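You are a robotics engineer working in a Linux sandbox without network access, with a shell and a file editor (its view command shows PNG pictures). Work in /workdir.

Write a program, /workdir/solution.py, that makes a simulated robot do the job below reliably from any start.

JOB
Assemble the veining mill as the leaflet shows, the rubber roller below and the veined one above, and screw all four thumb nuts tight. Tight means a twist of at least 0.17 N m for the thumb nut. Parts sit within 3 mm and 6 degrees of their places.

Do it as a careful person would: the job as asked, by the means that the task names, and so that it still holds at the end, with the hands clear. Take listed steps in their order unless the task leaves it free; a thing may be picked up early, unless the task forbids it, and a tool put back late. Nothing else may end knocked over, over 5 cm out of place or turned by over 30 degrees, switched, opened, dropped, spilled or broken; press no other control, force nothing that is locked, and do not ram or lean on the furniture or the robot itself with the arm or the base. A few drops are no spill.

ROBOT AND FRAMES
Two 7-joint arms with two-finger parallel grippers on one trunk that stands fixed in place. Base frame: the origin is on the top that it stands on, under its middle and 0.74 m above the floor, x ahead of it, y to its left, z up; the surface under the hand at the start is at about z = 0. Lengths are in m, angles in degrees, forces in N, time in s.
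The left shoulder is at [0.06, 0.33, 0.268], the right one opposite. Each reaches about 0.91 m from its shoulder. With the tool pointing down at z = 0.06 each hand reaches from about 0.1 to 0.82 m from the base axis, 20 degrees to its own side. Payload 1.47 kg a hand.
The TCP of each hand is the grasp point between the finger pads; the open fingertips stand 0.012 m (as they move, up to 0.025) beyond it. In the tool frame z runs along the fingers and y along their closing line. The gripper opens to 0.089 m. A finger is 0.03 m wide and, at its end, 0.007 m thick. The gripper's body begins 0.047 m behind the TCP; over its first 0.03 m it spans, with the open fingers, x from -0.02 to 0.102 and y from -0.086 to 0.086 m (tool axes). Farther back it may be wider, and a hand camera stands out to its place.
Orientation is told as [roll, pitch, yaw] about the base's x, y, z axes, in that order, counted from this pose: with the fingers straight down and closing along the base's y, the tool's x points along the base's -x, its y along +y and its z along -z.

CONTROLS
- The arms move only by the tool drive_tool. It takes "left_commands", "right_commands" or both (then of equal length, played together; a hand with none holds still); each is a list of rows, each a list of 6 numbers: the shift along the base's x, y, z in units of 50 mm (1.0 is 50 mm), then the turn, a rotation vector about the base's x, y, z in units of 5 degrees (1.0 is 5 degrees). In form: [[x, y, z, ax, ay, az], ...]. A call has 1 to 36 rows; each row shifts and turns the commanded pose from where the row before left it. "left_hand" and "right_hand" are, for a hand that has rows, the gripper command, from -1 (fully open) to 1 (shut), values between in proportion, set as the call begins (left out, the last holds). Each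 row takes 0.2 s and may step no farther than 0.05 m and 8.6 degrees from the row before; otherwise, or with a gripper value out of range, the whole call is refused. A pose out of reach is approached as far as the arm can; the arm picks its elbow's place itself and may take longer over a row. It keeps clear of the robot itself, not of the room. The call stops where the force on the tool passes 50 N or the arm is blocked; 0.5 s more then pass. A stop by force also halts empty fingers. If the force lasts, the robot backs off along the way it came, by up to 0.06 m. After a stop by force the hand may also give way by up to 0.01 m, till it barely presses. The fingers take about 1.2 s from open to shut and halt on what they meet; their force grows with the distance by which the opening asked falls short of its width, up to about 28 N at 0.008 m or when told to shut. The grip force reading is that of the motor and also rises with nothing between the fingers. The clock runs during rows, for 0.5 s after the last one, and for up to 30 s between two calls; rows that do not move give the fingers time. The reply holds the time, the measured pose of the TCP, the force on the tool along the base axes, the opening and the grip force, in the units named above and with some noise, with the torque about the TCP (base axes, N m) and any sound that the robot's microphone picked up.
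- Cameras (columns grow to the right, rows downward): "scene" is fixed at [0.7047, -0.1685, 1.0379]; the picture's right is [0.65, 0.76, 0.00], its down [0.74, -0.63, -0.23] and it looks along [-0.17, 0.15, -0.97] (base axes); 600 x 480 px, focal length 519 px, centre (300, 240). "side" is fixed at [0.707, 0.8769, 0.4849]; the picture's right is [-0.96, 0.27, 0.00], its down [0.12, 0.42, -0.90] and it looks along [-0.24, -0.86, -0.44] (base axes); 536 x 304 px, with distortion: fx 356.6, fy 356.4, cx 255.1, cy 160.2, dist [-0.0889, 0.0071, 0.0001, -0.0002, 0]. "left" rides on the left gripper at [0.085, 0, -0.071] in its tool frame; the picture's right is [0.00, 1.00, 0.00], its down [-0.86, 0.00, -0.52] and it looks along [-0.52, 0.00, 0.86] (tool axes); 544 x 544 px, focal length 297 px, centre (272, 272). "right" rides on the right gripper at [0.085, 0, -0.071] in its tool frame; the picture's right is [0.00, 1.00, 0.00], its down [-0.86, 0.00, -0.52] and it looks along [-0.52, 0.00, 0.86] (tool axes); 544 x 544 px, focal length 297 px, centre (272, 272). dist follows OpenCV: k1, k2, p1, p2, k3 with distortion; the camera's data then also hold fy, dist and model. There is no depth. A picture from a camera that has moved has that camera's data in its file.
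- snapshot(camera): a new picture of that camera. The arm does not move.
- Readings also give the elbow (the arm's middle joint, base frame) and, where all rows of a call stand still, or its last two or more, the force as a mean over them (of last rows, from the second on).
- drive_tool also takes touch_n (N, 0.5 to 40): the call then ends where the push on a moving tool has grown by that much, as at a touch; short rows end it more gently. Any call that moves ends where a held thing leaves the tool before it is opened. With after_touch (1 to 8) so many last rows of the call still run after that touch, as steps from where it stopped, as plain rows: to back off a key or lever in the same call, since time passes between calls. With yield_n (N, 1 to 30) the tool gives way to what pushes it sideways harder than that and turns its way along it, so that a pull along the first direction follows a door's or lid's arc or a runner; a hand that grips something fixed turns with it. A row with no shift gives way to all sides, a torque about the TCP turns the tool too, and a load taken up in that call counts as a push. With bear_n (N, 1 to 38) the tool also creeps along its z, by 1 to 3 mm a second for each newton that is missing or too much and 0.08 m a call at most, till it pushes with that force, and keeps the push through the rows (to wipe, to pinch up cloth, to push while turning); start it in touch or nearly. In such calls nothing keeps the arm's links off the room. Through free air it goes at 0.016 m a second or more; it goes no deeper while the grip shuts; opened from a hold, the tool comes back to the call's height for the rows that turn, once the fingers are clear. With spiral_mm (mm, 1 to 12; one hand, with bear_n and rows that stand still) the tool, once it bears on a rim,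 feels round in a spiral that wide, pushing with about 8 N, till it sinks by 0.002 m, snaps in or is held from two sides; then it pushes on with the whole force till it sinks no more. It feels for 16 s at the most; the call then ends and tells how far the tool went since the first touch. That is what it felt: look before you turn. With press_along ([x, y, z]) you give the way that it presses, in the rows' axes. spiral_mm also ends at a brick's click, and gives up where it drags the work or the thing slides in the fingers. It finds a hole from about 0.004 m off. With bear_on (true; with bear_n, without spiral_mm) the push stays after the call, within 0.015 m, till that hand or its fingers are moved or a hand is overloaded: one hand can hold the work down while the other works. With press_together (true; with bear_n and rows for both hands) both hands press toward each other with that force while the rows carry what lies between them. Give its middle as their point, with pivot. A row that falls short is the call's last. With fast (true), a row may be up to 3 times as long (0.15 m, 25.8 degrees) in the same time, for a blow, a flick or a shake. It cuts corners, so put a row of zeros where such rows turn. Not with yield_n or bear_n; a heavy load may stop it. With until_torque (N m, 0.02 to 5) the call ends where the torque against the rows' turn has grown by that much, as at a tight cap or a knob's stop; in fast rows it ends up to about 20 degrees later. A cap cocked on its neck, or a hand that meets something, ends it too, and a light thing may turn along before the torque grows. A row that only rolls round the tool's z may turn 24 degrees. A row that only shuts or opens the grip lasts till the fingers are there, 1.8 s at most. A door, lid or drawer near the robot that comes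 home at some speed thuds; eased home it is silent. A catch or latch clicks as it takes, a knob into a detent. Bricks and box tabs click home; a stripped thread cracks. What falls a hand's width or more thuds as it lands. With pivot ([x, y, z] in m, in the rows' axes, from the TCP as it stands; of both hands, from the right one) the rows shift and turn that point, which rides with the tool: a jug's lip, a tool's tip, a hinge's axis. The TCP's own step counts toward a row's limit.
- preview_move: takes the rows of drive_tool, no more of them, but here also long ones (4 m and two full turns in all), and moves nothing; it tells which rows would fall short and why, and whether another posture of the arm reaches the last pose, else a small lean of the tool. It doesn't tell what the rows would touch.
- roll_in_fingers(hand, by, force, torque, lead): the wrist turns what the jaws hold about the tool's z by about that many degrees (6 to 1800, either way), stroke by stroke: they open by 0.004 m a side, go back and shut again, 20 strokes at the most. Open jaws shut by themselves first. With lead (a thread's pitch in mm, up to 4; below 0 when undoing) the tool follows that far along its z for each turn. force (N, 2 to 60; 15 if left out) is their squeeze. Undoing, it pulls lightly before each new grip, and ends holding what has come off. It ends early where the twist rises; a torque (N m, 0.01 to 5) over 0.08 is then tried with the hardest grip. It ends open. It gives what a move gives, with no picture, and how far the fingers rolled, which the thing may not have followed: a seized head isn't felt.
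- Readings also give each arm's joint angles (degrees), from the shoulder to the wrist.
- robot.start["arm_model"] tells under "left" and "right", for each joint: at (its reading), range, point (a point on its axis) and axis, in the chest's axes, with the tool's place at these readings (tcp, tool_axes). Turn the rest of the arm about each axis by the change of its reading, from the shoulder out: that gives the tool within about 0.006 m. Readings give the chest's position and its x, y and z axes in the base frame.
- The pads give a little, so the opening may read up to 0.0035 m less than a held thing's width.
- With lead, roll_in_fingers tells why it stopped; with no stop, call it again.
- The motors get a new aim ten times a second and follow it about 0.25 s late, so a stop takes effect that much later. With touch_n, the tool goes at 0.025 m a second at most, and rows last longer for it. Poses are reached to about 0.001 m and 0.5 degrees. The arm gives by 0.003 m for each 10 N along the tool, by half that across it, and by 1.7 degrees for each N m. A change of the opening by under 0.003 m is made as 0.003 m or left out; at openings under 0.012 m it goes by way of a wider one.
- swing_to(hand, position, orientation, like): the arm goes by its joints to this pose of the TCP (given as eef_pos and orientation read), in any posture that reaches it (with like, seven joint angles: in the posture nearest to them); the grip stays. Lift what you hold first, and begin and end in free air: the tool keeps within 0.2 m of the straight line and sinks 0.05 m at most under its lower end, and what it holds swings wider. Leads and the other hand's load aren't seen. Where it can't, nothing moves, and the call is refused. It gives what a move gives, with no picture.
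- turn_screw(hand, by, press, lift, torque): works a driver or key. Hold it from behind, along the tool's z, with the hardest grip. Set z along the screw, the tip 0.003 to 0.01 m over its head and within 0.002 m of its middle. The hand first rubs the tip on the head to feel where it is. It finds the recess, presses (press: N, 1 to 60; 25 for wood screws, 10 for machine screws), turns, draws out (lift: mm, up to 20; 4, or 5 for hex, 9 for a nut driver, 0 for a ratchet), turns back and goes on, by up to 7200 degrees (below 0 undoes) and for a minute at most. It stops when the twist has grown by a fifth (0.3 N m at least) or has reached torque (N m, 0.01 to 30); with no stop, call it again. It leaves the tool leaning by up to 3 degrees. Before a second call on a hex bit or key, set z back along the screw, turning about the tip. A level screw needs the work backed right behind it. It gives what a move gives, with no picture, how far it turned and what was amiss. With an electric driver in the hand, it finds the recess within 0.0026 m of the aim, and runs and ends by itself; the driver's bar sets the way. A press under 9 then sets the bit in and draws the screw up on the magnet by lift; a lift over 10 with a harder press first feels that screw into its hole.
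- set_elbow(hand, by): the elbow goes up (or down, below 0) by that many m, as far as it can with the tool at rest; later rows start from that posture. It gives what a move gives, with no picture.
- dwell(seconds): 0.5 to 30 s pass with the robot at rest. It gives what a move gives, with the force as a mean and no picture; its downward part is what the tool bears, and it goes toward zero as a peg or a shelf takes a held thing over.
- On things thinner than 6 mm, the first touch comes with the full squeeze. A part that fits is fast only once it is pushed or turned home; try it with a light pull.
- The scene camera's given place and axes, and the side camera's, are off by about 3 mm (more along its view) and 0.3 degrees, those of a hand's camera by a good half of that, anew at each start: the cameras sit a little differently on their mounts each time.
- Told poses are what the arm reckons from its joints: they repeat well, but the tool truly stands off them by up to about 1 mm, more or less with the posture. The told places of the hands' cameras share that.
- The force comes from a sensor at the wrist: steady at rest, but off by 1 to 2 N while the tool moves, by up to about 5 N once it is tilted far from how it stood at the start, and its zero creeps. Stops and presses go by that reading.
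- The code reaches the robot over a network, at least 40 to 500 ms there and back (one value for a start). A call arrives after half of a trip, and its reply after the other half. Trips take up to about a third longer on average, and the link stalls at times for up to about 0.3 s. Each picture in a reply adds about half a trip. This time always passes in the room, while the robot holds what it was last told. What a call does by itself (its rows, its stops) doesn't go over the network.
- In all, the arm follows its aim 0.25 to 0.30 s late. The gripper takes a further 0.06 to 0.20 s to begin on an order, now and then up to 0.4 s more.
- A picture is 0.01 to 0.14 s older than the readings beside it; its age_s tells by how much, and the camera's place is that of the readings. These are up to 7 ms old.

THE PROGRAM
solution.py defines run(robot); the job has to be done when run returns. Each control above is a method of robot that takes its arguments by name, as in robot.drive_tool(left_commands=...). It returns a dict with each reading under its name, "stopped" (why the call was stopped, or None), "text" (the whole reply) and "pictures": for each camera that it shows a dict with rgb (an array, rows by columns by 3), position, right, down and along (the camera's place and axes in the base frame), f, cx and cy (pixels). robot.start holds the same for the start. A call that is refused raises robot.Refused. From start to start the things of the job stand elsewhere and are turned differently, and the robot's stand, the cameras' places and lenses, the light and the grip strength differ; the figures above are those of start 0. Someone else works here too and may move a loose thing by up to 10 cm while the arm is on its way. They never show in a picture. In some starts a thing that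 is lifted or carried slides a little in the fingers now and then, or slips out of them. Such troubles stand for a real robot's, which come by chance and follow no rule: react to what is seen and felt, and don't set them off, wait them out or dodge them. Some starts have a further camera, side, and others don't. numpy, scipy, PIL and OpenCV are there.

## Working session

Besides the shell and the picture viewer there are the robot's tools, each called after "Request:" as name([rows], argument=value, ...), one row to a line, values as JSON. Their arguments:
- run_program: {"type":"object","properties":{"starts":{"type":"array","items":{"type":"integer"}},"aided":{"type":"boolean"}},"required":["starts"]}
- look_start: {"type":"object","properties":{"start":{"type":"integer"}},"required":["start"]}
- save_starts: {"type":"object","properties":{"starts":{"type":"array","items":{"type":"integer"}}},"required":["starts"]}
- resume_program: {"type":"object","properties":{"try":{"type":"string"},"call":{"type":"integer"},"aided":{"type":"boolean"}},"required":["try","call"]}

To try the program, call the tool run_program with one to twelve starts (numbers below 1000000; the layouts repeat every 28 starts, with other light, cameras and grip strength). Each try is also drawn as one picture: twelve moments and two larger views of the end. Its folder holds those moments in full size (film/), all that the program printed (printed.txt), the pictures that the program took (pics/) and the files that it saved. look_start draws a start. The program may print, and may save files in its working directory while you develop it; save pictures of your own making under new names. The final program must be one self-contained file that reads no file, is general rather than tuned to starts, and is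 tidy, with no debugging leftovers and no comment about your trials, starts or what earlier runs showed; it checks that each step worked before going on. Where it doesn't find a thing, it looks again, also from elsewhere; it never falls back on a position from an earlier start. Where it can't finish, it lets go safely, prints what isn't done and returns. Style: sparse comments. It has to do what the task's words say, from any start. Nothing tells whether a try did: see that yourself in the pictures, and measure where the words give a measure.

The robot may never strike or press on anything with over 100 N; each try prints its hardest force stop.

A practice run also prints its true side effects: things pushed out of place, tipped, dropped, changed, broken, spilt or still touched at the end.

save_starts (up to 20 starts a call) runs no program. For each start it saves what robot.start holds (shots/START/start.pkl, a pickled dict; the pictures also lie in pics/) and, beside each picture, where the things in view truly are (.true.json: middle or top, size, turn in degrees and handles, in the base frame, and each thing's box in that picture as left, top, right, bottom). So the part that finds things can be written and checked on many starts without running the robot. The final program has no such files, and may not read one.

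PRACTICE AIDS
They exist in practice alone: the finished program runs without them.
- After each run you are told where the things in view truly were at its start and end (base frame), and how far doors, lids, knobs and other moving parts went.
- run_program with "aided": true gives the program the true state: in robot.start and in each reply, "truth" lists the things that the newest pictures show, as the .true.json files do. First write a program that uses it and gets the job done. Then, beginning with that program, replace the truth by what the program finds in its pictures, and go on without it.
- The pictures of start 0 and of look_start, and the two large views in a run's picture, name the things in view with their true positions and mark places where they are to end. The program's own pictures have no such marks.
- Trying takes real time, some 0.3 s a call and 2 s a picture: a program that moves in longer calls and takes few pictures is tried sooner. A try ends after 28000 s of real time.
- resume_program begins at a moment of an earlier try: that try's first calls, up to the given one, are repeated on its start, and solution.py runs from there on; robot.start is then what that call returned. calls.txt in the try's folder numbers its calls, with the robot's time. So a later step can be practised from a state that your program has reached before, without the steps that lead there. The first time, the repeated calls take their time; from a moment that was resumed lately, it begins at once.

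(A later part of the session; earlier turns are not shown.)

```bash
cd /workdir && cat src/h_job.py
```

```text
# ---------------------------------------------------------------- the job

class Trouble(Exception):
    """A step did not work out; the part is looked for again and the step repeated."""


def camera_over(place, yaw=180, lean=8):
    T = tool_pose(np.zeros(3), yaw, lean)
    return shift(place - (T @ CAMERA)[:3, 3]) @ T


class Job:
    def __init__(self, robot):
        self.robot, self.latest = robot, dict(robot.start)
        self.left, self.right = self.arms = [Arm(robot, name, self.latest) for name in ("left", "right")]
        self.scene, self.load, self.parked, self.failed = None, None, set(), []
        self.surveys = self.slack_nuts = 0

    # ------------------------------------------------ getting about

    def nearer(self, place):
        return self.arms if place[1] > -0.04 else self.arms[::-1]

    def rise(self, arm, height, **options):
        if arm.aim[2, 3] < height - 0.005:
            top = arm.above(arm.aim, height)
            way = [lift(arm.aim, min(HOVER, height - arm.aim[2, 3])), lift(arm.aim, height - arm.aim[2, 3]) if top is None else top]
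            return arm.go(*way, **options)
        return None

    def swing(self, arm, pose):
        if pose is None:
            raise Trouble("a pose is out of reach")
        self.rise(arm, TRAVEL)
        return arm.swing(pose)

    def park(self, arm):
        if arm not in self.parked:
            if self.swing(arm, tool_pose([0.37, arm.shoulder[1] * (1.2 if arm is self.left else 1), 0.32], 180)):
                raise Trouble("an arm could not get out of the way")
            self.parked.add(arm)

    def pace(self, pose):
        """A hand that leans comes down slowly and stops at a touch."""
        return {"pace": 0.005, "touch_n": 10} if angle(pose[:3, 2], -Z) > 25 else {}

    def reach(self, arm, pose, width=None):
        """Takes the empty hand to a pose by way of free air."""
        self.park(self.arms[arm is self.left])
        self.parked.discard(arm)
        stopped = self.swing(arm, arm.above(pose, TRAVEL))
        if not stopped and (pose[2, 3] < TRAVEL or width is not None):
            stopped = arm.go(pose, width=width, **self.pace(pose))
        if stopped or apart(arm.pose, pose)[0] > 0.008:
            log("reach", stopped, pp(arm.pose), pp(pose))
            raise Trouble("the arm did not get there")

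    def carry(self, plan, pose):
        """Takes the held part over everything to a pose."""
        arm, part = plan.arm, self.load[0]
        below = max(0.03, *(-apply(T @ plan.held, part.kind.shape.hull)[:, 2].min() + T[2, 3] for T in (arm.aim, pose)))
        height = self.scene.mill[2, 3] + 0.155 + below
        high = arm.above(pose, height)
        if high is None:
            raise Trouble("a pose is out of reach")
        stopped = self.rise(arm, height, pace=(0.01, 0.02)) or arm.swing(high)
        stopped = stopped or pose[2, 3] < height and arm.go(pose, **self.pace(pose))
        if stopped:
            log("carry", stopped, pp(arm.pose), arm.width)
            raise Trouble("the arm was stopped on its way")

    def view_from(self, arm, pose):
        self.reach(arm, pose)
        return arm.look()

    # ------------------------------------------------ looking

    def locate_mill(self):
        for arm in self.arms[::-1]:
            self.park(arm)
        mill = find_mill([View(self.left.call("snapshot", camera="scene")["pictures"]["scene"], [np.eye(4)])])
        for y in (0.0, 0.2, -0.2):
            if mill is None:
                mill = find_mill([self.view_from(self.nearer([0, y])[0], camera_over(np.array([0.55, y, 0.4])))])
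        if mill is None:
            raise Trouble("the mill's frame is not to be seen")
        self.scene = Scene(mill)

    def survey(self):
        """Pictures of the whole board from both hands, each time from other places; the first set also measures the cameras."""
        views, mill, aside = [], self.scene.mill, (0, 0.04, -0.04)[self.surveys % 3]
        for arm, xs in ((self.right, (-0.35, -0.22, -0.08)), (self.left, (0.38, 0.22, 0.06))):
            places = [(x + aside, y, 0.29) for k, x in enumerate(xs) for y in (0, -0.18)[::(-1) ** k]]
            poses = [camera_over(apply(mill, np.array(place))) for place in places]
            own = [self.view_from(arm, pose) for pose in poses if arm.posture(pose) is not None]
            if not self.surveys:
                own += [self.view_from(arm, tool_pose(apply(mill, 0.19 * Z), yaw)) for yaw in (90, 180, 270)]
                arm.mill, score = fit(FRAME, mill, own, (14, 10, 6, 4, 2, 2), LEVEL, mount_slack=(0.003, 0.005))
                log("calib", arm.name, pp(arm.mill), pp(arm.mount[0]), score)
                if score < FAIR:
                    raise Trouble("the frame does not look as the leaflet shows it")
                self.scene.mill = arm.mill
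            views += own
        self.surveys += 1
        return views

    def take_stock(self):
        """Finds all loose parts anew, with a close look at the doubtful ones and wherever a missing one may be."""
        views = self.survey()
        self.scene.parts = [p for p in self.scene.parts if p.seated or p.inspected and self.scene.on_frame(p)]
        for kind in SEARCH_ORDER:
            for part in self.scene.find(kind, views, self.missing(kind)):
                part.inspected = part.score > SURE and (self.scene.level(part) or kind.spin is X)
                log("found", kind.name, part.centre.round(4), round(part.tilt), round(part.score, 2), part.inspected)
        for part in [p for p in self.scene.parts if p.score < DOUBTFUL and not p.seated]:
            self.verify(part)
        for kind in filter(self.missing, SEARCH_ORDER):
            for place in self.scene.candidates(kind, views)[:5]:
                if self.missing(kind):
                    self.inspect(kind, place, self.circle(place))

    def missing(self, kind):
        return len(kind.seats) - sum(p.kind is kind for p in self.scene.parts)

    def circle(self, place):
        """Pictures of a place from three sides."""
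        views, obstacles = [], Obstacles(self.scene.solids())
        arm = self.nearer(place)[0]
        for yaw in (90, 180, 270):
            poses = (arm.above(tool_pose(place, yaw), z) for z in np.arange(0.11, 0.24, 0.02))
            pose = next((T for T in poses if T is not None and obstacles.hand_gap(T, OPEN, 0.03) > 0.025), None)
            if pose is None:
                continue
            if views and all(obstacles.hand_gap(between(arm.aim, pose, k / 6), OPEN, 0.03) > 0.02 for k in range(6)):
                arm.swing(pose)
            else:
                self.reach(arm, pose, OPEN)
            views.append(arm.look())
        return views

    def inspect(self, kind, place, views):
        """Searches close views of a place for a part there or near it; returns it, or None."""
        part = self.scene.search(kind, place, views, True)
        if part.score < SURE:
            part = next(iter(self.scene.find(kind, views, 1)), None)
            if part is None:
                return None
            self.scene.parts.remove(part)
            if np.linalg.norm(part.centre - place) > 0.03:
                part = self.scene.search(kind, part.centre, self.circle(part.centre), True)
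        log("inspect", kind.name, part.centre.round(4), round(part.tilt), round(part.score, 2))
        if part.score < FAIR or any(np.linalg.norm(p.centre - part.centre) < 0.012 for p in self.scene.parts):
            return None
        self.scene.level(part)
        part.inspected = True
        self.scene.parts.append(part)
        return part

    def verify(self, part):
        """The part with its pose known well, or None if it is not there."""
        if part.inspected:
            return part
        views = self.circle(part.centre)
        self.scene.parts.remove(part)
        return self.inspect(part.kind, part.centre, views)

    def loose(self, kind):
        """Yields the loose parts of a kind; if they are used up and one is missing, it searches the board again."""
        for again in (False, True):
            if again and not self.missing(kind):
                return
            if again:
                self.take_stock()
            parts = [p for p in self.scene.parts if p.kind is kind and not p.seated]
            yield from filter(None, map(self.verify, sorted(parts, key=lambda p: not p.inspected)))

    # ------------------------------------------------ handling

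    def holds(self, plan):
        return -0.004 < plan.arm.width - plan.width < 0.0025

    def pick(self, part, plan):
        """Takes the part up, unless a closer look calls for another grip; returns its pose in the tool's axes."""
        arm, up, part.inspected = plan.arm, way_out(plan.tool), False
        self.reach(arm, shift(up * HOVER) @ plan.tool, plan.opening)
        view = arm.look()
        seen = self.scene.settle(part.kind, part.pose, [view], (8, 5, 3, 2), LEVEL)
        change = shift(seen.centre - part.centre) if part.kind.spin is Z and part.tilt < 5 else seen.pose @ inv(part.pose)
        log("hover", (seen.centre - part.centre).round(4), round(apart(change, np.eye(4))[1], 1), round(seen.score, 2), view=view, items=[seen])
        if seen.score < min(FAIR, 0.6 * part.score):
            raise Trouble("the part is not where it was")
        part.pose, tool = change @ part.pose, change @ plan.tool
        if self.planner(part).others.hand_gap(tool, plan.opening) < 0.0004:
            part.inspected = True
            return None
        stopped = arm.go(shift(up * 0.025) @ tool, tool, pace=(0.005, 0.003), touch_n=7)
        if apart(arm.pose, tool)[0] > (0.002 if stopped else 0.004):
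            log("touch", pp(inv(tool) @ arm.pose), arm.read("ft_force"))
            arm.go(shift(up * HOVER) @ tool)
            raise Trouble("the fingers met something")
        arm.grip(0)
        log("gripped", arm.width, arm.read("grasp_force"), pp(inv(tool) @ arm.pose), arm.read("ft_force"))
        if not self.holds(plan):
            arm.grip(plan.opening)
            arm.go(shift(up * HOVER) @ tool)
            raise Trouble("the fingers missed the part")
        self.load = part, plan, tool
        return shift((inv(arm.pose) @ tool)[:3, 3] * (1, 0, 1)) @ plan.held

    def check_hold(self, part, plan, held):
        """Looks whether the part has slid down or turned between the pads; returns its pose in the tool's axes, and the view."""
        if not self.holds(plan):
            raise Trouble("the part slipped out")
        view = plan.arm.look()
        view.screens = hand_screens(view.tool, plan.width + 0.004)
        kind, across, down = part.kind, view.tool[:3, 1], -way_out(view.tool)
        axes, part.pose = np.array([np.cross(across, down), across, down]).T, view.tool @ held
        pads, tries = apply(view.tool, (tip_reach(plan.width) - 0.005) * Z), []
        for drop, (degrees, play) in itertools.product((0, 0.003, 0.006), [(0, 0.0002)] + [(a, 0.1) for a in (0, -5, 5, -12, 12)]):
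            pose = shift(down * drop) @ about(pads, turn(across, degrees)) @ part.pose
            seen = self.scene.settle(kind, pose, [view], (6, 4, 2, 2), ((0.00003, 0.001, 0.003), (0.002, play, 0.002)), axes)
            slid, turned = abs((seen.centre - part.centre) @ down), apart(seen.pose, part.pose)[1]
            if play < 0.01 or turned > 3.5 or kind.spin is X:
                tries.append((seen.score - 12 * slid - 0.004 * turned - 0.08 * (play > 0.01 and kind.spin is not X), seen))
        seen = max(tries, key=lambda t: t[0])[1]
        moved, sight = (seen.centre - part.centre) @ axes, (seen.centre - view.eye) @ axes
        log("in hand", pp(inv(view.tool) @ seen.pose @ inv(held))[3:], (moved * 1e3).round(2), round(seen.score, 2), view=view, items=[seen])
        if seen.score > FAIR:
            # One picture cannot tell a slight slide from a slight offset across it.
            part.pose = seen.pose if moved[2] > 0.0018 else shift(
                axes @ (-0.5 * np.clip(sight[0] / sight[2], -1, 1) * moved[2], 0, -moved[2])) @ seen.pose
        return inv(view.tool) @ part.pose, view

    def frame_in(self, arm, view):
        """The frame's pose as this view shows it."""
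        screens = [s for p in self.scene.parts for s in p.solids()]
        mill, score = fit(FRAME, arm.mill, [view], (5, 3, 2), ((0.002, 0.002, 0.0003), (0.0005, 0.0005, 0.005)), screens)
        log("frame", pp(inv(arm.mill) @ mill), round(score, 2))
        return mill if score > FAIR else arm.mill

    def let_go(self, arm):
        self.load = None
        arm.grip(arm.width + 2 * SLACK + 0.001)
        arm.go(lift(arm.aim, 0.05))

    def stand(self, part, plan, held, goal):
        """Sets the held part down with the tool near this pose."""
        arm = plan.arm
        self.carry(plan, lift(goal, 0.03))
        held, _ = self.check_hold(part, plan, held)
        tool = goal @ plan.held @ inv(held)
        if apart(tool, goal)[1] > 10:
            tool = goal
        stopped = arm.go(lift(tool, 0.006), lift(tool, -0.003), pace=(0.005, 0.0015), touch_n=4)
        log("stand", bool(stopped), pp(inv(tool) @ arm.pose), arm.read("ft_force"))
        part.pose = arm.pose @ held
        self.let_go(arm)

    def put_back(self):
        """Frees the hand after a trouble: what it still holds goes back to where it came from."""
        if self.load:
            part, plan, tool = self.load
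            try:
                if self.holds(plan):
                    self.stand(part, plan, plan.held, tool)
            except Trouble as trouble:
                log("trouble in put back", trouble)
            if self.load:
                part.pose = self.scene.rest(part.kind, np.eye(4), plan.arm.pose[:3, 3])
                self.let_go(plan.arm)

    def feed(self, plan, tool, entry, stop):
        """Lowers the held part along its guides till it is at this height over its seat, feeling for the way in."""
        arm = plan.arm

        def height():
            return arm.pose[2, 3] - tool[2, 3]

        arm.go(lift(tool, entry + 0.004), pace=0.005, still=1)
        log("lag", ((arm.pose - tool)[:2, 3] * 1e3).round(1))
        for tried, aside in enumerate(FEELING + np.r_[np.clip((tool - arm.pose)[:2, 3], -0.001, 0.001), 0]):
            line = shift(aside) @ tool
            arm.go(lift(line, min(height() + 0.003, entry + 0.004)), pace=0.005)
            for _ in range(6):
                before, end = height(), stop if stop > 0.002 and plan.goal[2, 3] > tool[2, 3] + 0.002 else stop - 0.002
                legs = [(h, step) for h, step in ((entry - 0.006, 0.0015), (stop + 0.004, 0.004), (end, 0.0015)) if end <= h < before]
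                stopped = arm.go(*(lift(line, h) for h, _ in legs), pace=[step for _, step in legs], touch_n=7)
                log("down", bool(stopped), "height", round(height() * 1e3, 1), "stop", round(stop * 1e3, 1), ((arm.pose - line)[:2, 3] * 1e3).round(1), ((arm.pose - tool)[:2, 3] * 1e3).round(1), arm.read("ft_force"))
                if not self.holds(plan):
                    raise Trouble("the part slipped out")
                if height() < stop + 0.0025 or tried > 2 and height() < min(stop + 0.005, entry - 0.006):
                    return
                if before - height() < 0.001:
                    break
                line = shift(*np.clip((arm.pose - line)[:2, 3], -0.001, 0.001), 0) @ line
                arm.go(lift(line, height() + 0.0005))
        raise Trouble("the part does not go in")

    def insert(self, part, plan, held, seat):
        arm, kind = plan.arm, part.kind
        target = plan.goal @ plan.held
        fall = target[2, 3] - (self.scene.mill @ seat)[2, 3]
        place = inv(self.scene.mill) @ lift(target, -fall)
        self.carry(plan, lift(plan.goal, kind.entry + 0.012 - fall))
        held, view = self.check_hold(part, plan, held)
        tool = self.frame_in(arm, view) @ place @ inv(held)
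        if apart(tool, lift(plan.goal, -fall))[1] > 12:
            raise Trouble("the part has turned in the fingers")
        self.feed(plan, tool, kind.entry, THREAD if kind is NUT else fall)
        if kind is NUT:
            off = self.fasten(arm, part, place, tool @ held)
        else:
            self.let_go(arm)
            off = self.check_seat(arm, part, place)
        if np.linalg.norm(off) > NEAR:
            part.inspected = True
            raise Trouble("the part is not in its place")
        part.seated = True

    def check_seat(self, arm, part, place):
        """Looks whether the part sits in its place; returns how far from there it shows."""
        kind, view, part.pose = part.kind, arm.look(), self.scene.mill @ place
        home = Part(kind, self.frame_in(arm, view) @ place)

        def at(height, views):
            part.pose = lift(home.pose, height)
            return self.scene.settle(kind, part.pose, views, (8, 5, 3, 2), ((0.0007, 0.0007, 0.005), 0.02))

        def in_place(seen):
            return np.linalg.norm(seen.centre - home.centre) < NEAR

        seen = at(0, [view])
        log("seated", pp(inv(home.pose) @ seen.pose), round(seen.score, 2), view=view, items=[seen])
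        if seen.score < FAIR or not in_place(seen):
            views = self.circle(home.centre)
            tries = [at(height, views) for height in np.arange(0, kind.entry + 0.01, 0.005)]
            seen = max(tries, key=lambda p: p.score + 0.1 * in_place(p))
            log("seated again", pp(inv(home.pose) @ seen.pose), [round(float(p.score), 2) for p in tries], view=views[0], items=[seen])
            if seen.score < FAIR:
                strays = self.scene.find(kind, views, 1)
                self.scene.parts = [p for p in self.scene.parts if p not in strays]
                seen = max(strays + [seen], key=lambda p: p.score)
        if seen.score < SURE or in_place(seen):
            part.pose = self.scene.mill @ place
            return np.zeros(3)
        part.pose = seen.pose
        return seen.centre - home.centre

    def fasten(self, arm, part, place, nut):
        """Screws a nut down till it has taken the torque and is seen on its bar; returns how far beside its stud it is."""
        self.load, gap = None, THREAD
        arm.grip(NUT_OPEN)
        for again in range(3):
            if again:
                self.reach(arm, tool_pose(apply(nut, (NUT_GRIP + 0.05) * Z), 180), NUT_OPEN)
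            tight = self.screw(arm, nut, gap)
            arm.grip(NUT_OPEN)
            arm.go(lift(arm.aim, 0.05))
            off = self.check_seat(arm, part, place)
            if np.linalg.norm(off[:2]) > NEAR or tight and off[2] < NEAR:
                return off
            gap = np.clip(off[2], 0, THREAD)
        self.slack_nuts += 1
        return np.zeros(3)

    def screw(self, arm, nut, gap):
        """Runs a nut down to this pose, half a turn at a time, and tightens it; says whether it took the torque."""
        def stroke(height, degrees, **options):
            arm.go(tool_pose(apply(nut, (NUT_GRIP + max(0, height)) * Z), heading(-arm.aim[:3, 0])))
            stopped = arm.roll(degrees, **options)
            log("stroke", round(height * 1e3, 1), options, stopped[:30], self.latest["fingers rolled"], ((arm.pose - nut)[:3, 3] * 1e3).round(1), arm.read("joint angles")[[0, 6]])
            return stopped

        strokes = (stroke(height, 180, lead=PITCH / MM, torque=SNUG) for height in np.arange(gap, -THREAD, -PITCH / 2))
        if "twist" not in next(filter(None, strokes), ""):
            return False
        for _ in range(4):
            stroke(0, 70, torque=TIGHTEN)
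            if "twist" in stroke(0, 70, torque=PROOF):
                return True
        return False

    # ------------------------------------------------ the steps

    def planner(self, part):
        return Planner(self.scene, self.nearer(part.centre), part, self.failed)

    def choose(self, kind, seat):
        """A part and a plan that seats it, or else one that brings that nearer; says which it is."""
        blocked = []
        strays = [p for p in self.scene.parts if p.inspected and not p.seated and self.scene.on_frame(p)]
        for part in strays or self.loose(kind):
            direct = self.planner(part).into(seat)
            awkward = direct is None or angle(direct.tool[:3, 2], -Z) > 40
            plan = awkward and self.planner(part).aside(UPRIGHT) or direct
            log("plan", kind.name, bool(direct), plan and (plan.arm.name, round(float(plan.cost), 1), round(float(plan.opening), 3), pp(plan.tool), pp(inv(plan.held)), pp(plan.goal)))
            if plan:
                return part, plan, plan is direct
            blocked.append(part)
        for part in (p for p in blocked if p in self.scene.parts):
            near = [p for p in self.scene.parts if p is not part and not p.seated
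                    and np.linalg.norm(p.centre - part.centre) < p.kind.shape.reach + kind.shape.reach + 0.025]
            near = [(p, UPRIGHT) for p in map(self.verify, near) if p]
            for other, rests in [(part, ON_A_SIDE)] * int(part.tilt > 100) + near + [(part, ON_A_SIDE)]:
                plan = self.planner(other).aside(rests)
                log("detour", other.kind.name, len(rests), plan and (plan.arm.name, round(float(plan.cost), 1), pp(plan.tool), pp(inv(plan.held)), pp(plan.goal)))
                if plan:
                    return other, plan, False
            part.inspected = part in strays
        raise Trouble(f"there is no room to take the {kind.name}" if blocked else f"no {kind.name} is to be seen")

    def install(self, kind, seat):
        reason, self.failed = "it could not be gripped", []
        for _ in range(12):
            plan = None
            try:
                part, plan, direct = self.choose(kind, seat)
                held = self.pick(part, plan)
                if held is not None and direct:
                    return self.insert(part, plan, held, seat)
                if held is not None:
                    self.stand(part, plan, held, plan.goal)
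            except (Trouble, self.robot.Refused) as trouble:
                log("trouble", trouble)
                reason = trouble
                self.put_back()
                self.failed += [plan.tool] if plan else []
        raise Trouble(f"a {kind.name} could not be fitted: {reason}")

    def assemble(self):
        self.locate_mill()
        self.take_stock()
        for kind in LEAFLET_ORDER:
            for seat in kind.seats:
                self.install(kind, seat)

    def withdraw(self):
        self.put_back()
        for arm in sorted(self.arms, key=lambda a: a.aim[2, 3]):
            self.park(arm)

    def undone(self):
        seated = [p.kind for p in self.scene.parts if p.seated] if self.scene else []
        open_steps = [f"{len(k.seats) - seated.count(k)} x {k.name} not fitted" for k in LEAFLET_ORDER if seated.count(k) < len(k.seats)]
        return open_steps + [f"{self.slack_nuts} x thumb nut not proved tight"] * bool(self.slack_nuts)


SEARCH_ORDER = [VEINED, RUBBER, FEED, MIDDLE, PAD, TOP, NUT, BOTTOM, BAR]
SURE, DOUBTFUL, NEAR = 0.38, 0.35, 0.003
THREAD, PITCH, NUT_GRIP, NUT_OPEN = 0.006, 0.001, 0.030, 0.035
SNUG, TIGHTEN, PROOF = 0.12, 0.3, 0.21
FEELING = np.array([np.zeros(3)] + [r * turn(Z, a)[:3, 0] for r in (0.0012, 0.0024) for a in (0, 180, 90, 270, 45, 225, 135, 315)])


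def run(robot):
    job = Job(robot)
    for stage in (job.assemble, job.withdraw):
        try:
            stage()
        except Exception as error:
            print("Stopped:", error)
    print("Not done: " + "; ".join(job.undone()) if job.undone() else "The mill is assembled and its four thumb nuts are tight.")
```

```bash
cd /workdir && cat src/g_plan.py
```

```text
# ---------------------------------------------------------------- planning grips

class Obstacles:
    def __init__(self, solids):
        self.solids = [(inv(T), b) for T, b in solids]
        self.mids = np.array([apply(T, b.mid) for T, b in solids])
        self.halves = np.array([np.abs(T[:3, :3]) @ b.half for T, b in solids])

    def gap(self, P, enough=0.006):
        """How far the points stay from the table and the solids."""
        gap = min(enough, P[:, 2].min())
        lo, hi = P.min(0), P.max(0)
        for k in np.flatnonzero((np.abs(self.mids - (lo + hi) / 2) < self.halves + (hi - lo) / 2 + enough).all(1)):
            if gap > 0:
                U, block = self.solids[k]
                gap = min(gap, block.distance(apply(U, P)).min())
        return gap

    def hand_gap(self, tool, width, enough=0.006, spare=0.0):
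        """How far the hand stays from them, with so much to spare behind the fingers."""
        fingers, body = hand_skin(round(width / MM))
        gap = self.gap(apply(tool, fingers), enough)
        return gap if gap <= 0 else min(gap, self.gap(apply(tool, body), enough + spare) - spare)


Grip = collections.namedtuple("Grip", "pose width lean cost")
Plan = collections.namedtuple("Plan", "arm tool opening held width goal cost")


@functools.cache
def grips(kind):
    """Tool poses in the part's axes at which the pads cover enough of a face."""
    found, usual = [], None
    for number, (degrees, width, half, low, high) in enumerate(kind.faces):
        face = lattice(np.linspace(-half, half, 15), [0], np.linspace(low, high, 15))
        area, middle = half * (high - low), np.array([0, 0, (low + high) / 2])
        asides = np.array([0, -4, 4, -8, 8, -12, 12] + [-17, 17, -23, 23] * int(half > 0.03)) * MM
        for lean in sorted([*range(-180, 180, 10), -5, 5], key=abs):
            R = shift(middle) @ turn(Y, lean) @ DOWN
            P = apply(inv(R), face)
            for deeper, aside in itertools.product(np.array([0, -1.5, 1.5, -3, 4, 8, 13, 20]) * MM, asides):
                tip = P[:, 2].min() + kind.depth + deeper
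                cover = ramp(np.minimum(0.015 - np.abs(P[:, 0] - aside), 0.0195 - np.abs(P[:, 2] - tip + 0.0195)), 0.001, 0.003)
                usual = usual or cover.mean() * area
                share = cover.mean() * area / usual
                if share > 0.55:
                    cost = 8 * max(0, 1 - share) + (aside / 0.008) ** 2 + abs(deeper) / 0.004 + number
                    pose = R @ shift(aside, 0, tip - tip_reach(width))
                    found += [Grip(turn(Z, degrees + flip) @ pose, width, lean if number == 0 else 180, cost) for flip in (0, 180)]
    return found


def endings(kind, rests, grip):
    """Ways to let a part go on a flat top so that it ends in one of the orientations: cost, turn and drop."""
    found, skin = [], np.vstack(hand_skin(round((grip.width + 2 * SLACK) / MM)))
    for R in rests:
        along = (R @ grip.pose)[:3, 2]
        lean = angle(along, -Z)
        for tilt in range(0, (kind.sway if len(rests) == 1 else 24) + 1, 12):
            if 0 <= lean - tilt < 66:
                T = turn(unit(np.cross(along, -Z)), tilt) @ R
                tool = T @ grip.pose
                drop = max(0, (kind.shape.hull @ T[2, :3]).min() + 0.0015 - (skin @ tool[2, :3]).min() - tool[2, 3])
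                if drop < 0.004:
                    found.append((((lean - tilt) / 35) ** 2 + tilt / 12 + drop / 0.0015, T, drop))
    return found


def spun(part):
    """The poses that the part may as well have."""
    kind = part.kind
    if kind.spin is X:
        return [part.upright @ turn(X, a) for a in (0, -15, 15)]
    poses = [part.upright]
    if len(kind.alike) > 2 and part.tilt > 60:
        poses.append(part.upright @ kind.alike[1])
    if kind.spin is None:
        return poses
    turns = (0, -12, 12) if 30 < part.tilt < 150 else range(0, 180, 15)
    return [T @ turn(Z, heading(T[2, :2]) + 90 + a) for T in poses for a in turns]


class Planner:
    """Finds where to take a part so that the hand is clear there and where it lets go."""

    def __init__(self, scene, arms, part, failed=()):
        self.scene, self.arms, self.part, self.kind, self.failed = scene, arms, part, part.kind, failed
        fixed = [(scene.mill, BOARD), (scene.mill, WALL)] + [(shift(a.shoulder * (1, 1, 0)), rod(70, (0, 340))) for a in arms]
        self.others = Obstacles(scene.solids(but=part) + fixed)
        self.itself = Obstacles(part.solids())

    def reachable(self, arm, tool):
        joints = arm.posture(tool)
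        if joints is None or arm.posture(lift(tool, HOVER)) is None or arm.above(tool, TRAVEL) is None:
            return False
        points = arm.chain(joints)[0]
        links = np.vstack([np.linspace(a, b, 8) for a, b in zip(points[3:], points[4:])])
        return np.abs(links[:, 1] - arm.shoulder[1]).max() < ACROSS and self.others.gap(links, 0.06) > 0.055

    def opening(self, tool, width):
        """The opening for the way down and what its tightness costs, or None."""
        gap = self.others.hand_gap(tool, width + 0.003, spare=SPARE)
        if gap < 0.001:
            return None
        way = [shift(way_out(tool) * h) @ tool for h in (0, 0.008, 0.018, 0.03, HOVER)]
        way += [lift(way[-1], h) for h in (0.025, 0.05, 0.08)]
        options = []
        for extra, cost in ((0.016, 0), (0.01, 1), (0.006, 3)):
            wide = min(width + extra, OPEN)
            gaps = list(itertools.takewhile(lambda g: g > 0.001, (self.others.hand_gap(T, wide, spare=SPARE) for T in way)))
            if len(gaps) == len(way) and self.itself.hand_gap(tool, wide) > 0.001:
                tight = ramp(np.array([gap, *gaps[:3], min(gaps[3:])]), np.array([0.0024, 0.0024, 0.005, 0.005, 0.005]), 0.001)
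                options.append((cost + 3 * tight @ tight, wide))
                if options[-1][0] < cost + 1:
                    break
        return min(options, default=None)

    def release(self, seat, held, width):
        """The lowest tool pose over the seat at which the hand may open, or None."""
        margin = min(0.0015, (width - 0.0162) / 2)

        def clear(fall):
            return all(self.others.hand_gap(lift(tool, fall), w, 0.002) > margin for w in (width + 2 * SLACK, width))

        tool, low, high = seat @ inv(held), 0, self.kind.fall
        if clear(low):
            return tool
        if not clear(high):
            return None
        while high - low > 0.0008:
            low, high = (low, (low + high) / 2) if clear((low + high) / 2) else ((low + high) / 2, high)
        return lift(tool, high)

    def seatings(self, seat):
        """The part's poses in this seat."""
        turns = (0, 90, 180, 270) if self.kind is NUT else (0,) if self.kind is VEINED else (0, 180)
        return [self.scene.mill @ seat @ turn(Z, a) for a in turns]

    def into(self, seat):
        """A grip from which the part goes straight into the mill."""
        def goal(arm, grip, tool):
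            options = []
            for k, pose in enumerate(self.seatings(seat)):
                key = (id(grip), k)
                if key not in known:
                    known[key] = self.release(pose, inv(grip.pose), grip.width)
                if known[key] is not None and self.reachable(arm, known[key]):
                    roll = arm.posture(known[key])[6]
                    extra = (known[key] - pose @ grip.pose)[2, 3] / 0.004 + abs(roll - arm.posture(tool)[6]) / 400
                    options.append((extra + 2 * ramp(abs(roll), 120, 170), k, known[key]))
            return min(options, default=None)

        known = {}
        return self.best(lambda grip: abs(grip.lean) / 8 if abs(grip.lean) <= 20 else None, goal)

    def aside(self, rests):
        """A grip from which the part can be put on a free place of the board in one of these orientations."""
        def cost(grip):
            return min((option[0] for option in endings(self.kind, rests, grip)), default=None)

        def goal(arm, grip, tool):
            tool = self.free_place(arm, endings(self.kind, rests, grip), grip, tool)
            return None if tool is None else (0, 0, tool)

        return self.best(cost, goal)

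    def places(self):
        """Places on the board, the roomy and near ones first."""
        places = apply(self.scene.mill, lattice(np.arange(-0.36, 0.37, 0.02), np.arange(-0.16, 0.09, 0.02), [0.015]))
        room = np.min([b.distance(apply(inv(T), places)) for T, b in self.scene.solids(but=self.part)], 0)
        room = np.minimum(room, self.scene.inland(places)) - self.kind.shape.reach
        cramped = ramp(np.min([np.linalg.norm((places - a.shoulder)[:, :2], axis=1) for a in self.arms], 0), 0.36, 0.26)
        return places[np.argsort(np.linalg.norm(places - self.part.centre, axis=1) - 8 * np.minimum(room, 0.045) + 0.2 * cramped)[:25]]

    def free_place(self, arm, endings, grip, tool):
        """The tool pose at which to put the held part down, well away from everything."""
        for (_, R, drop), place in itertools.product(sorted(endings, key=lambda e: e[0]), self.places):
            facing = heading(tool[:3, 1]) - heading((R @ grip.pose)[:3, 1])
            for yaw in sorted(range(-180, 180, 30), key=abs):
                pose = lift(self.scene.rest(self.kind, turn(Z, facing + yaw) @ R, place), drop)
                goal, wide = pose @ grip.pose, grip.width + 2 * SLACK
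                if (self.others.gap(apply(lift(pose, 0.008), self.kind.shape.skin)) > 0.005
                        and self.others.hand_gap(goal, wide) > 0.0005
                        and all(self.others.hand_gap(lift(goal, h), wide, spare=SPARE) > 0.005 for h in (0.01, 0.04, 0.08))
                        and self.reachable(arm, goal)):
                    return goal
        return None

    def risk(self, tool):
        """What it costs that the hand leans, or comes as it did in a try that failed."""
        repeats = sum(np.dot(apart(tool, T), (1 / 0.015, 1 / 25)) < 1 for T in self.failed)
        return (angle(tool[:3, 2], -Z) / 35) ** 2 + 5 * abs(tool[2, 1]) + 4 * repeats

    def best(self, extra, goal):
        """The cheapest grip; extra prices a grip's use and goal finds its place to let go."""
        options = []
        for grip in grips(self.kind):
            poses = [T @ grip.pose for T in self.poses if T[2, :3] @ grip.pose[:3, 2] < -0.4]
            more = extra(grip) if poses else None
            if more is not None:
                options += [(grip.cost + more + self.risk(T), T, grip) for T in poses]
        options.sort(key=lambda o: o[0])
        plan, patience = None, 30
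        for cost, tool, grip in options:
            if plan and (cost > plan.cost - 0.5 or patience < 0):
                break
            fingers = self.opening(tool, grip.width)
            if fingers is None or plan and cost + fingers[0] > plan.cost:
                continue
            patience -= plan is not None
            for far, arm in enumerate(self.arms):
                end = goal(arm, grip, tool) if self.reachable(arm, tool) else None
                if end is not None:
                    total = cost + fingers[0] + end[0] + 4 * far + 2 * ramp(abs(arm.posture(tool)[6]), 130, 170)
                    if plan is None or total < plan.cost:
                        plan = Plan(arm, tool, fingers[1], inv(grip.pose), grip.width, end[2], total)
                    break
        return plan

    def poses(self):
        return spun(self.part)


def way_out(tool):
    """The steepest way up that keeps a part between the fingers."""
    return unit(Z - tool[2, 1] * tool[:3, 1])


UPRIGHT, ON_A_SIDE = [np.eye(4)], [turn(axis, a) for axis in (X, Y) for a in (90, -90)]
HOVER, SLACK, SPARE = 0.045, 0.003, 0.004
ACROSS = 0.52  # how far an arm works to the side of its shoulder
WALL = Block((-700, -560), 700, (0, 800))
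```

```bash
cd /workdir && cat src/e_arm.py && cat sim.py
```

```text
# ---------------------------------------------------------------- arms

OPEN, TRAVEL = 0.089, 0.22
ELBOW_BACK = -0.105  # a wall stands behind the robot
LEFTMOST = {"left": 3, "right": 90}  # turned further, the left shoulder's housing meets the leaflet
DOWN = turn(Y, 180)
CAMERA = shift(0.085, 0, -0.071) @ turn(Y, -31.25) @ turn(Z, 90)


def tool_pose(position, yaw, lean=0.0):
    return shift(position) @ turn(Z, yaw) @ turn(Y, lean) @ DOWN


def tip_reach(width):
    """How far the fingertips stand beyond the TCP; the fingers swing on links."""
    return 0.025 - 0.0507 + np.sqrt(0.0507 ** 2 - (width / 2 - 0.0105) ** 2)


def finger_blocks(width, spare=0.0):
    """Pad, backing and knuckle of both fingers in the tool frame."""
    base = np.array([0, width / 2, tip_reach(width)]) / MM
    boxes = np.array([[(-15, 0, -39), (15, 6.5, 0)], [(-8, 6, -40), (8, 13, -8)], [(-13, 1, -55), (13, 18, -39)]]) + base
    boxes = np.concatenate([boxes, np.sort(boxes * (1, -1, 1), axis=1)]) + [[-spare], [spare]]
    return [Block(*box.T) for box in boxes]


@functools.cache
def hand_skin(width):
    """Points on the fingers and on the rest of the hand, at an opening in whole mm."""
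    side, tip = width / 2, tip_reach(width * MM) / MM
    links = [np.linspace((x, s * a[0], a[1]), (x, s * b[0], b[1]), 12) * MM for s in (-1, 1) for half, a, b in (
        (13, (side + 1, tip - 55), (22, -50)), (7, (side + 18, tip - 42), (side + 52, tip - 62)),
        (7, (side + 52, tip - 62), (side + 45, tip - 95))) for x in (-half, 0, half)]
    body = [Block((-20, 28), 50, (-90, -44)), Block((-32, 32), 45, (-150, -90)), Block((66, 105), 15, (-97, -58)),
            Block((28, 70), 15, (-125, -92)), Block((-54, -25), 17, (-117, -78)), rod(45, (-290, -150))]
    return (np.vstack([b.skin(0.003 if k % 3 < 2 else 0.006) for k, b in enumerate(finger_blocks(width * MM))]),
            np.vstack(links + [b.skin(0.005 if k == 0 else 0.015) for k, b in enumerate(body)]))


def hand_screens(tool, width):
    return [(tool, b) for b in finger_blocks(width, 1.0) + [Block((-20, 30), 90, (-150, -42))]]


class Arm:
    def __init__(self, robot, name, latest):
        self.robot, self.name, self.latest = robot, name, latest
        self.model = {k: np.array(v, float) for k, v in robot.start["arm_model"][name].items()}
        self.chest = np.array(robot.start["chest position"])
        self.shoulder = self.chest + self.model["point"][0]
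        self.mount = [np.eye(4)]
        self.aim = self.pose
        self.in_hand = inv(View(robot.start["pictures"][name], self.mount).told) @ self.pose

    def read(self, what):
        return np.array(self.latest[f"{self.name}_{what}"], float)

    @property
    def pose(self):
        T = shift(self.read("eef_pos"))
        T[:3, :3] = Rotation.from_euler("xyz", self.read("orientation"), degrees=True).as_matrix()
        return T @ DOWN

    @property
    def width(self):
        return float(self.read("gripper_width"))

    def chain(self, joints):
        """The joints' points and axes and the tool's pose at these joint angles."""
        m, T, points, axes = self.model, shift(self.chest), [], []
        for point, axis, change in zip(m["point"], unit(m["axis"]), joints - m["at"]):
            points.append(apply(T, point))
            axes.append(T[:3, :3] @ axis)
            step = turn(axis, change)
            step[:3, 3] = point - step[:3, :3] @ point
            T = T @ step
        tool = shift(m["tcp"])
        tool[:3, :3] = m["tool_axes"].T
        return np.array(points), np.array(axes), T @ tool

    def posture(self, T):
        """Joint angles for a tool pose with the elbow upright, or None where it is out of reach."""
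        way, sign = heading(T[:3, 3] - 0.2 * T[:3, 2] - self.shoulder), np.sign(self.model["axis"][0, 2])
        for facing in np.minimum(way + np.array([0, -14, 14]), LEFTMOST[self.name]):
            q = np.array([sign * facing, 10, sign * (way - facing), 110, 0, 60, 0])
            _, axes, now = self.chain(q)
            q[6] = np.degrees(untwist(T @ inv(now))[3:] @ axes[6])
            for _ in range(25):
                points, axes, now = self.chain(q)
                miss = np.r_[T[:3, 3] - now[:3, 3], 0.3 * untwist(T @ inv(now))[3:]]
                if np.linalg.norm(miss) < 3e-4:
                    break
                J = np.vstack([np.cross(axes, now[:3, 3] - points).T, 0.3 * axes.T])[:, 1:]
                step = np.linalg.solve(J.T @ J + 1e-4 * np.eye(6), J.T @ miss)
                q[1:] += np.degrees(step * min(1, 0.4 / np.abs(step).max()))
            else:
                return None
            if points[3, 0] < ELBOW_BACK:
                return None
            q[6] = (q[6] + 180) % 360 - 180
            low, high = self.model["range"].T
            if (np.minimum(q - low, high - q) > (7, 7, 7, 3, 7, 7, 7)).all() and q[3] > 25 and q[5] > 15:
                return q
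        return None

    def above(self, T, height):
        """The pose at this height at least, as far out from the shoulder as the arm needs there; or None."""
        raised, away = lift(T, max(0, height - T[2, 3])), unit((T[:3, 3] - self.shoulder) * (1, 1, 0))
        poses = (shift(away * out) @ raised for out in (0, 0.025, 0.05, 0.08))
        return next((P for P in poses if self.posture(P) is not None), None)

    def call(self, control, **arguments):
        self.latest.update(getattr(self.robot, control)(**arguments))
        return self.latest

    def drive(self, path, width=None, still=0, **options):
        """Plays the poses as rows; returns why it stopped early, or None."""
        rows, before = [], self.aim
        for T in list(path) + [path[-1] if len(path) else self.aim] * still:
            rows.append(np.r_[(T[:3, 3] - before[:3, 3]) / 0.05, np.degrees(untwist(T @ inv(before))[3:]) / 5].tolist())
            before = T
        if width is not None:
            options[f"{self.name}_hand"] = float(np.clip(1 - 2 * width / OPEN, -1, 1))
        for k in range(0, len(rows), 36):
            stopped = self.call("drive_tool", **{f"{self.name}_commands": rows[k:k + 36]}, **options)["stopped"]
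            if stopped:
                break
        if stopped and "row's line" in stopped:
            path = [self.aim, *path]
            line = [between(A, B, k / 10) for A, B in zip(path, path[1:]) for k in range(11)]
            self.aim = min(line, key=lambda T: np.dot(apart(T, self.pose), (1, 0.001)))
        else:
            self.aim = self.pose if stopped else before
        return stopped

    def go(self, *targets, pace=0.04, **options):
        """Straight moves from the commanded pose through the targets; pace is a row's length, for all or for each."""
        path, before = [], self.aim
        for T, step in zip(targets, np.broadcast_to(pace, len(targets))):
            length, degrees = apart(before, T)
            n = max(1, int(np.ceil(max(length / step, degrees / 7.5) - 1e-6)))
            path += [between(before, T, (k + 1) / n) for k in range(n)]
            before = T
        return self.drive(path, **options)

    def bend(self, T, joints, pace=0.04):
        """A straight move on which the tool turns the way that the joints allow."""
        start, before = self.read("joint angles"), self.aim
        first, last = inv(self.chain(start)[2]) @ before, inv(self.chain(joints)[2]) @ T

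        def at(share):
            pose = self.chain(start + share * (joints - start))[2] @ between(first, last, share)
            pose[:3, 3] = between(before, T, share)[:3, 3]
            return pose

        degrees = max(apart(at(k / 12), at((k + 1) / 12))[1] for k in range(12)) * 12
        n = int(max(apart(before, T)[0] / pace, degrees / 7.5)) + 1
        return self.drive([at((k + 1) / n) for k in range(n)])

    def grip(self, width):
        return self.drive([], width, still=1)

    def swing(self, T):
        """Goes to a pose by the joints, or in a straight line where the tool would dip on that way."""
        joints = self.posture(T)
        heights = [self.chain(q)[2][2, 3] for q in np.linspace(self.read("joint angles"), joints, 11)]
        if min(heights) < min(heights[0], heights[-1], TRAVEL) - 0.008:
            return self.bend(T, joints)
        orientation = Rotation.from_matrix((T @ inv(DOWN))[:3, :3]).as_euler("xyz", degrees=True)
        try:
            stopped = self.call("swing_to", hand=self.name, position=T[:3, 3].tolist(), orientation=orientation.tolist(),
                                like=joints.tolist())["stopped"]
        except self.robot.Refused:
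            return self.bend(T, joints)
        self.aim = self.pose if stopped else T
        return stopped

    def roll(self, degrees, **options):
        """Winds the open hand back, so that one stroke of the wrist does it, and turns what is between the fingers."""
        back = self.read("joint angles")[6] - 125
        self.drive([self.aim @ turn(Z, a) for a in np.linspace(0, back, int(abs(back) / 22) + 2)[1:]])
        stopped = self.call("roll_in_fingers", hand=self.name, by=degrees, **options)["stopped"]
        self.aim = self.pose
        return stopped or ""

    def look(self):
        """A picture at rest, with the camera placed by the same readings that the moves go by."""
        self.call("dwell", seconds=0.5)
        view = View(self.call("snapshot", camera=self.name)["pictures"][self.name], self.mount)
        view.told[:3, 3] += (self.pose - view.told @ self.in_hand)[:3, 3]
        view.tool = view.told @ self.in_hand
        view.screens = hand_screens(view.tool, self.width)
        return view
exec(open("/workdir/rec.py").read())
def log(*a,**k): pass
def fake(run,s=1,k=-1):
    job=Job.__new__(Job); job.arms=arms_of(s); job.left,job.right=job.arms; job.scene=scene_of(states(run)[k]); job.failed=[]
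    for p in job.scene.parts: p.inspected=True
    job.verify=lambda p:p; job.loose=lambda kind: [p for p in job.scene.parts if p.kind is kind and not p.seated]
    return job
def show(pl,part):
    G=inv(pl.held); tip=apply(G,np.array([0,0,tip_reach(pl.width)]))*1e3
    return f'{pl.arm.name[0]} c{pl.cost:.1f} lean {angle(pl.tool[:3,2],-Z):.0f}->{angle(pl.goal[:3,2],-Z):.0f} w{pl.width*1e3:.0f} open {pl.opening*1e3:.0f} tip {tip.round(1)} end tilt {Part(part.kind,pl.goal@pl.held).tilt:.0f} at {pl.goal[:3,3].round(2)}'
def play(job,kinds=LEAFLET_ORDER,name='',verbose=False):
    sc=job.scene
    for kind in kinds:
        for seat in kind.seats:
            for n in range(5):
                t=time.time()
                try: part,plan,direct=job.choose(kind,seat)
                except Trouble as e: print(name,kind.name,'TROUBLE',e,[(p.centre.round(3),round(p.tilt)) for p in job.loose(kind)],f'{time.time()-t:.0f}s'); break
                if verbose or not direct or n or part.tilt>30 or time.time()-t>6: print(name,f'{part.kind.name:14s} t{part.tilt:.0f} {part.centre.round(2)} {time.time()-t:.1f}s','' if direct else 'ASIDE',show(plan,part),flush=True)
                if direct: part.pose=sc.mill@seat; part.seated=True; break
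                T=plan.goal@plan.held; R=T.copy(); R[:3,3]=0
                k=np.abs(R[2,:3]).argmax(); R=align(R[:3,k]*np.sign(R[2,k]),Z)@R
                part.pose=sc.rest(part.kind,R,apply(T,part.kind.shape.mid))
if __name__=='__main__':
    for run in sys.argv[1:]: play(fake(run),name=run[9:])
```

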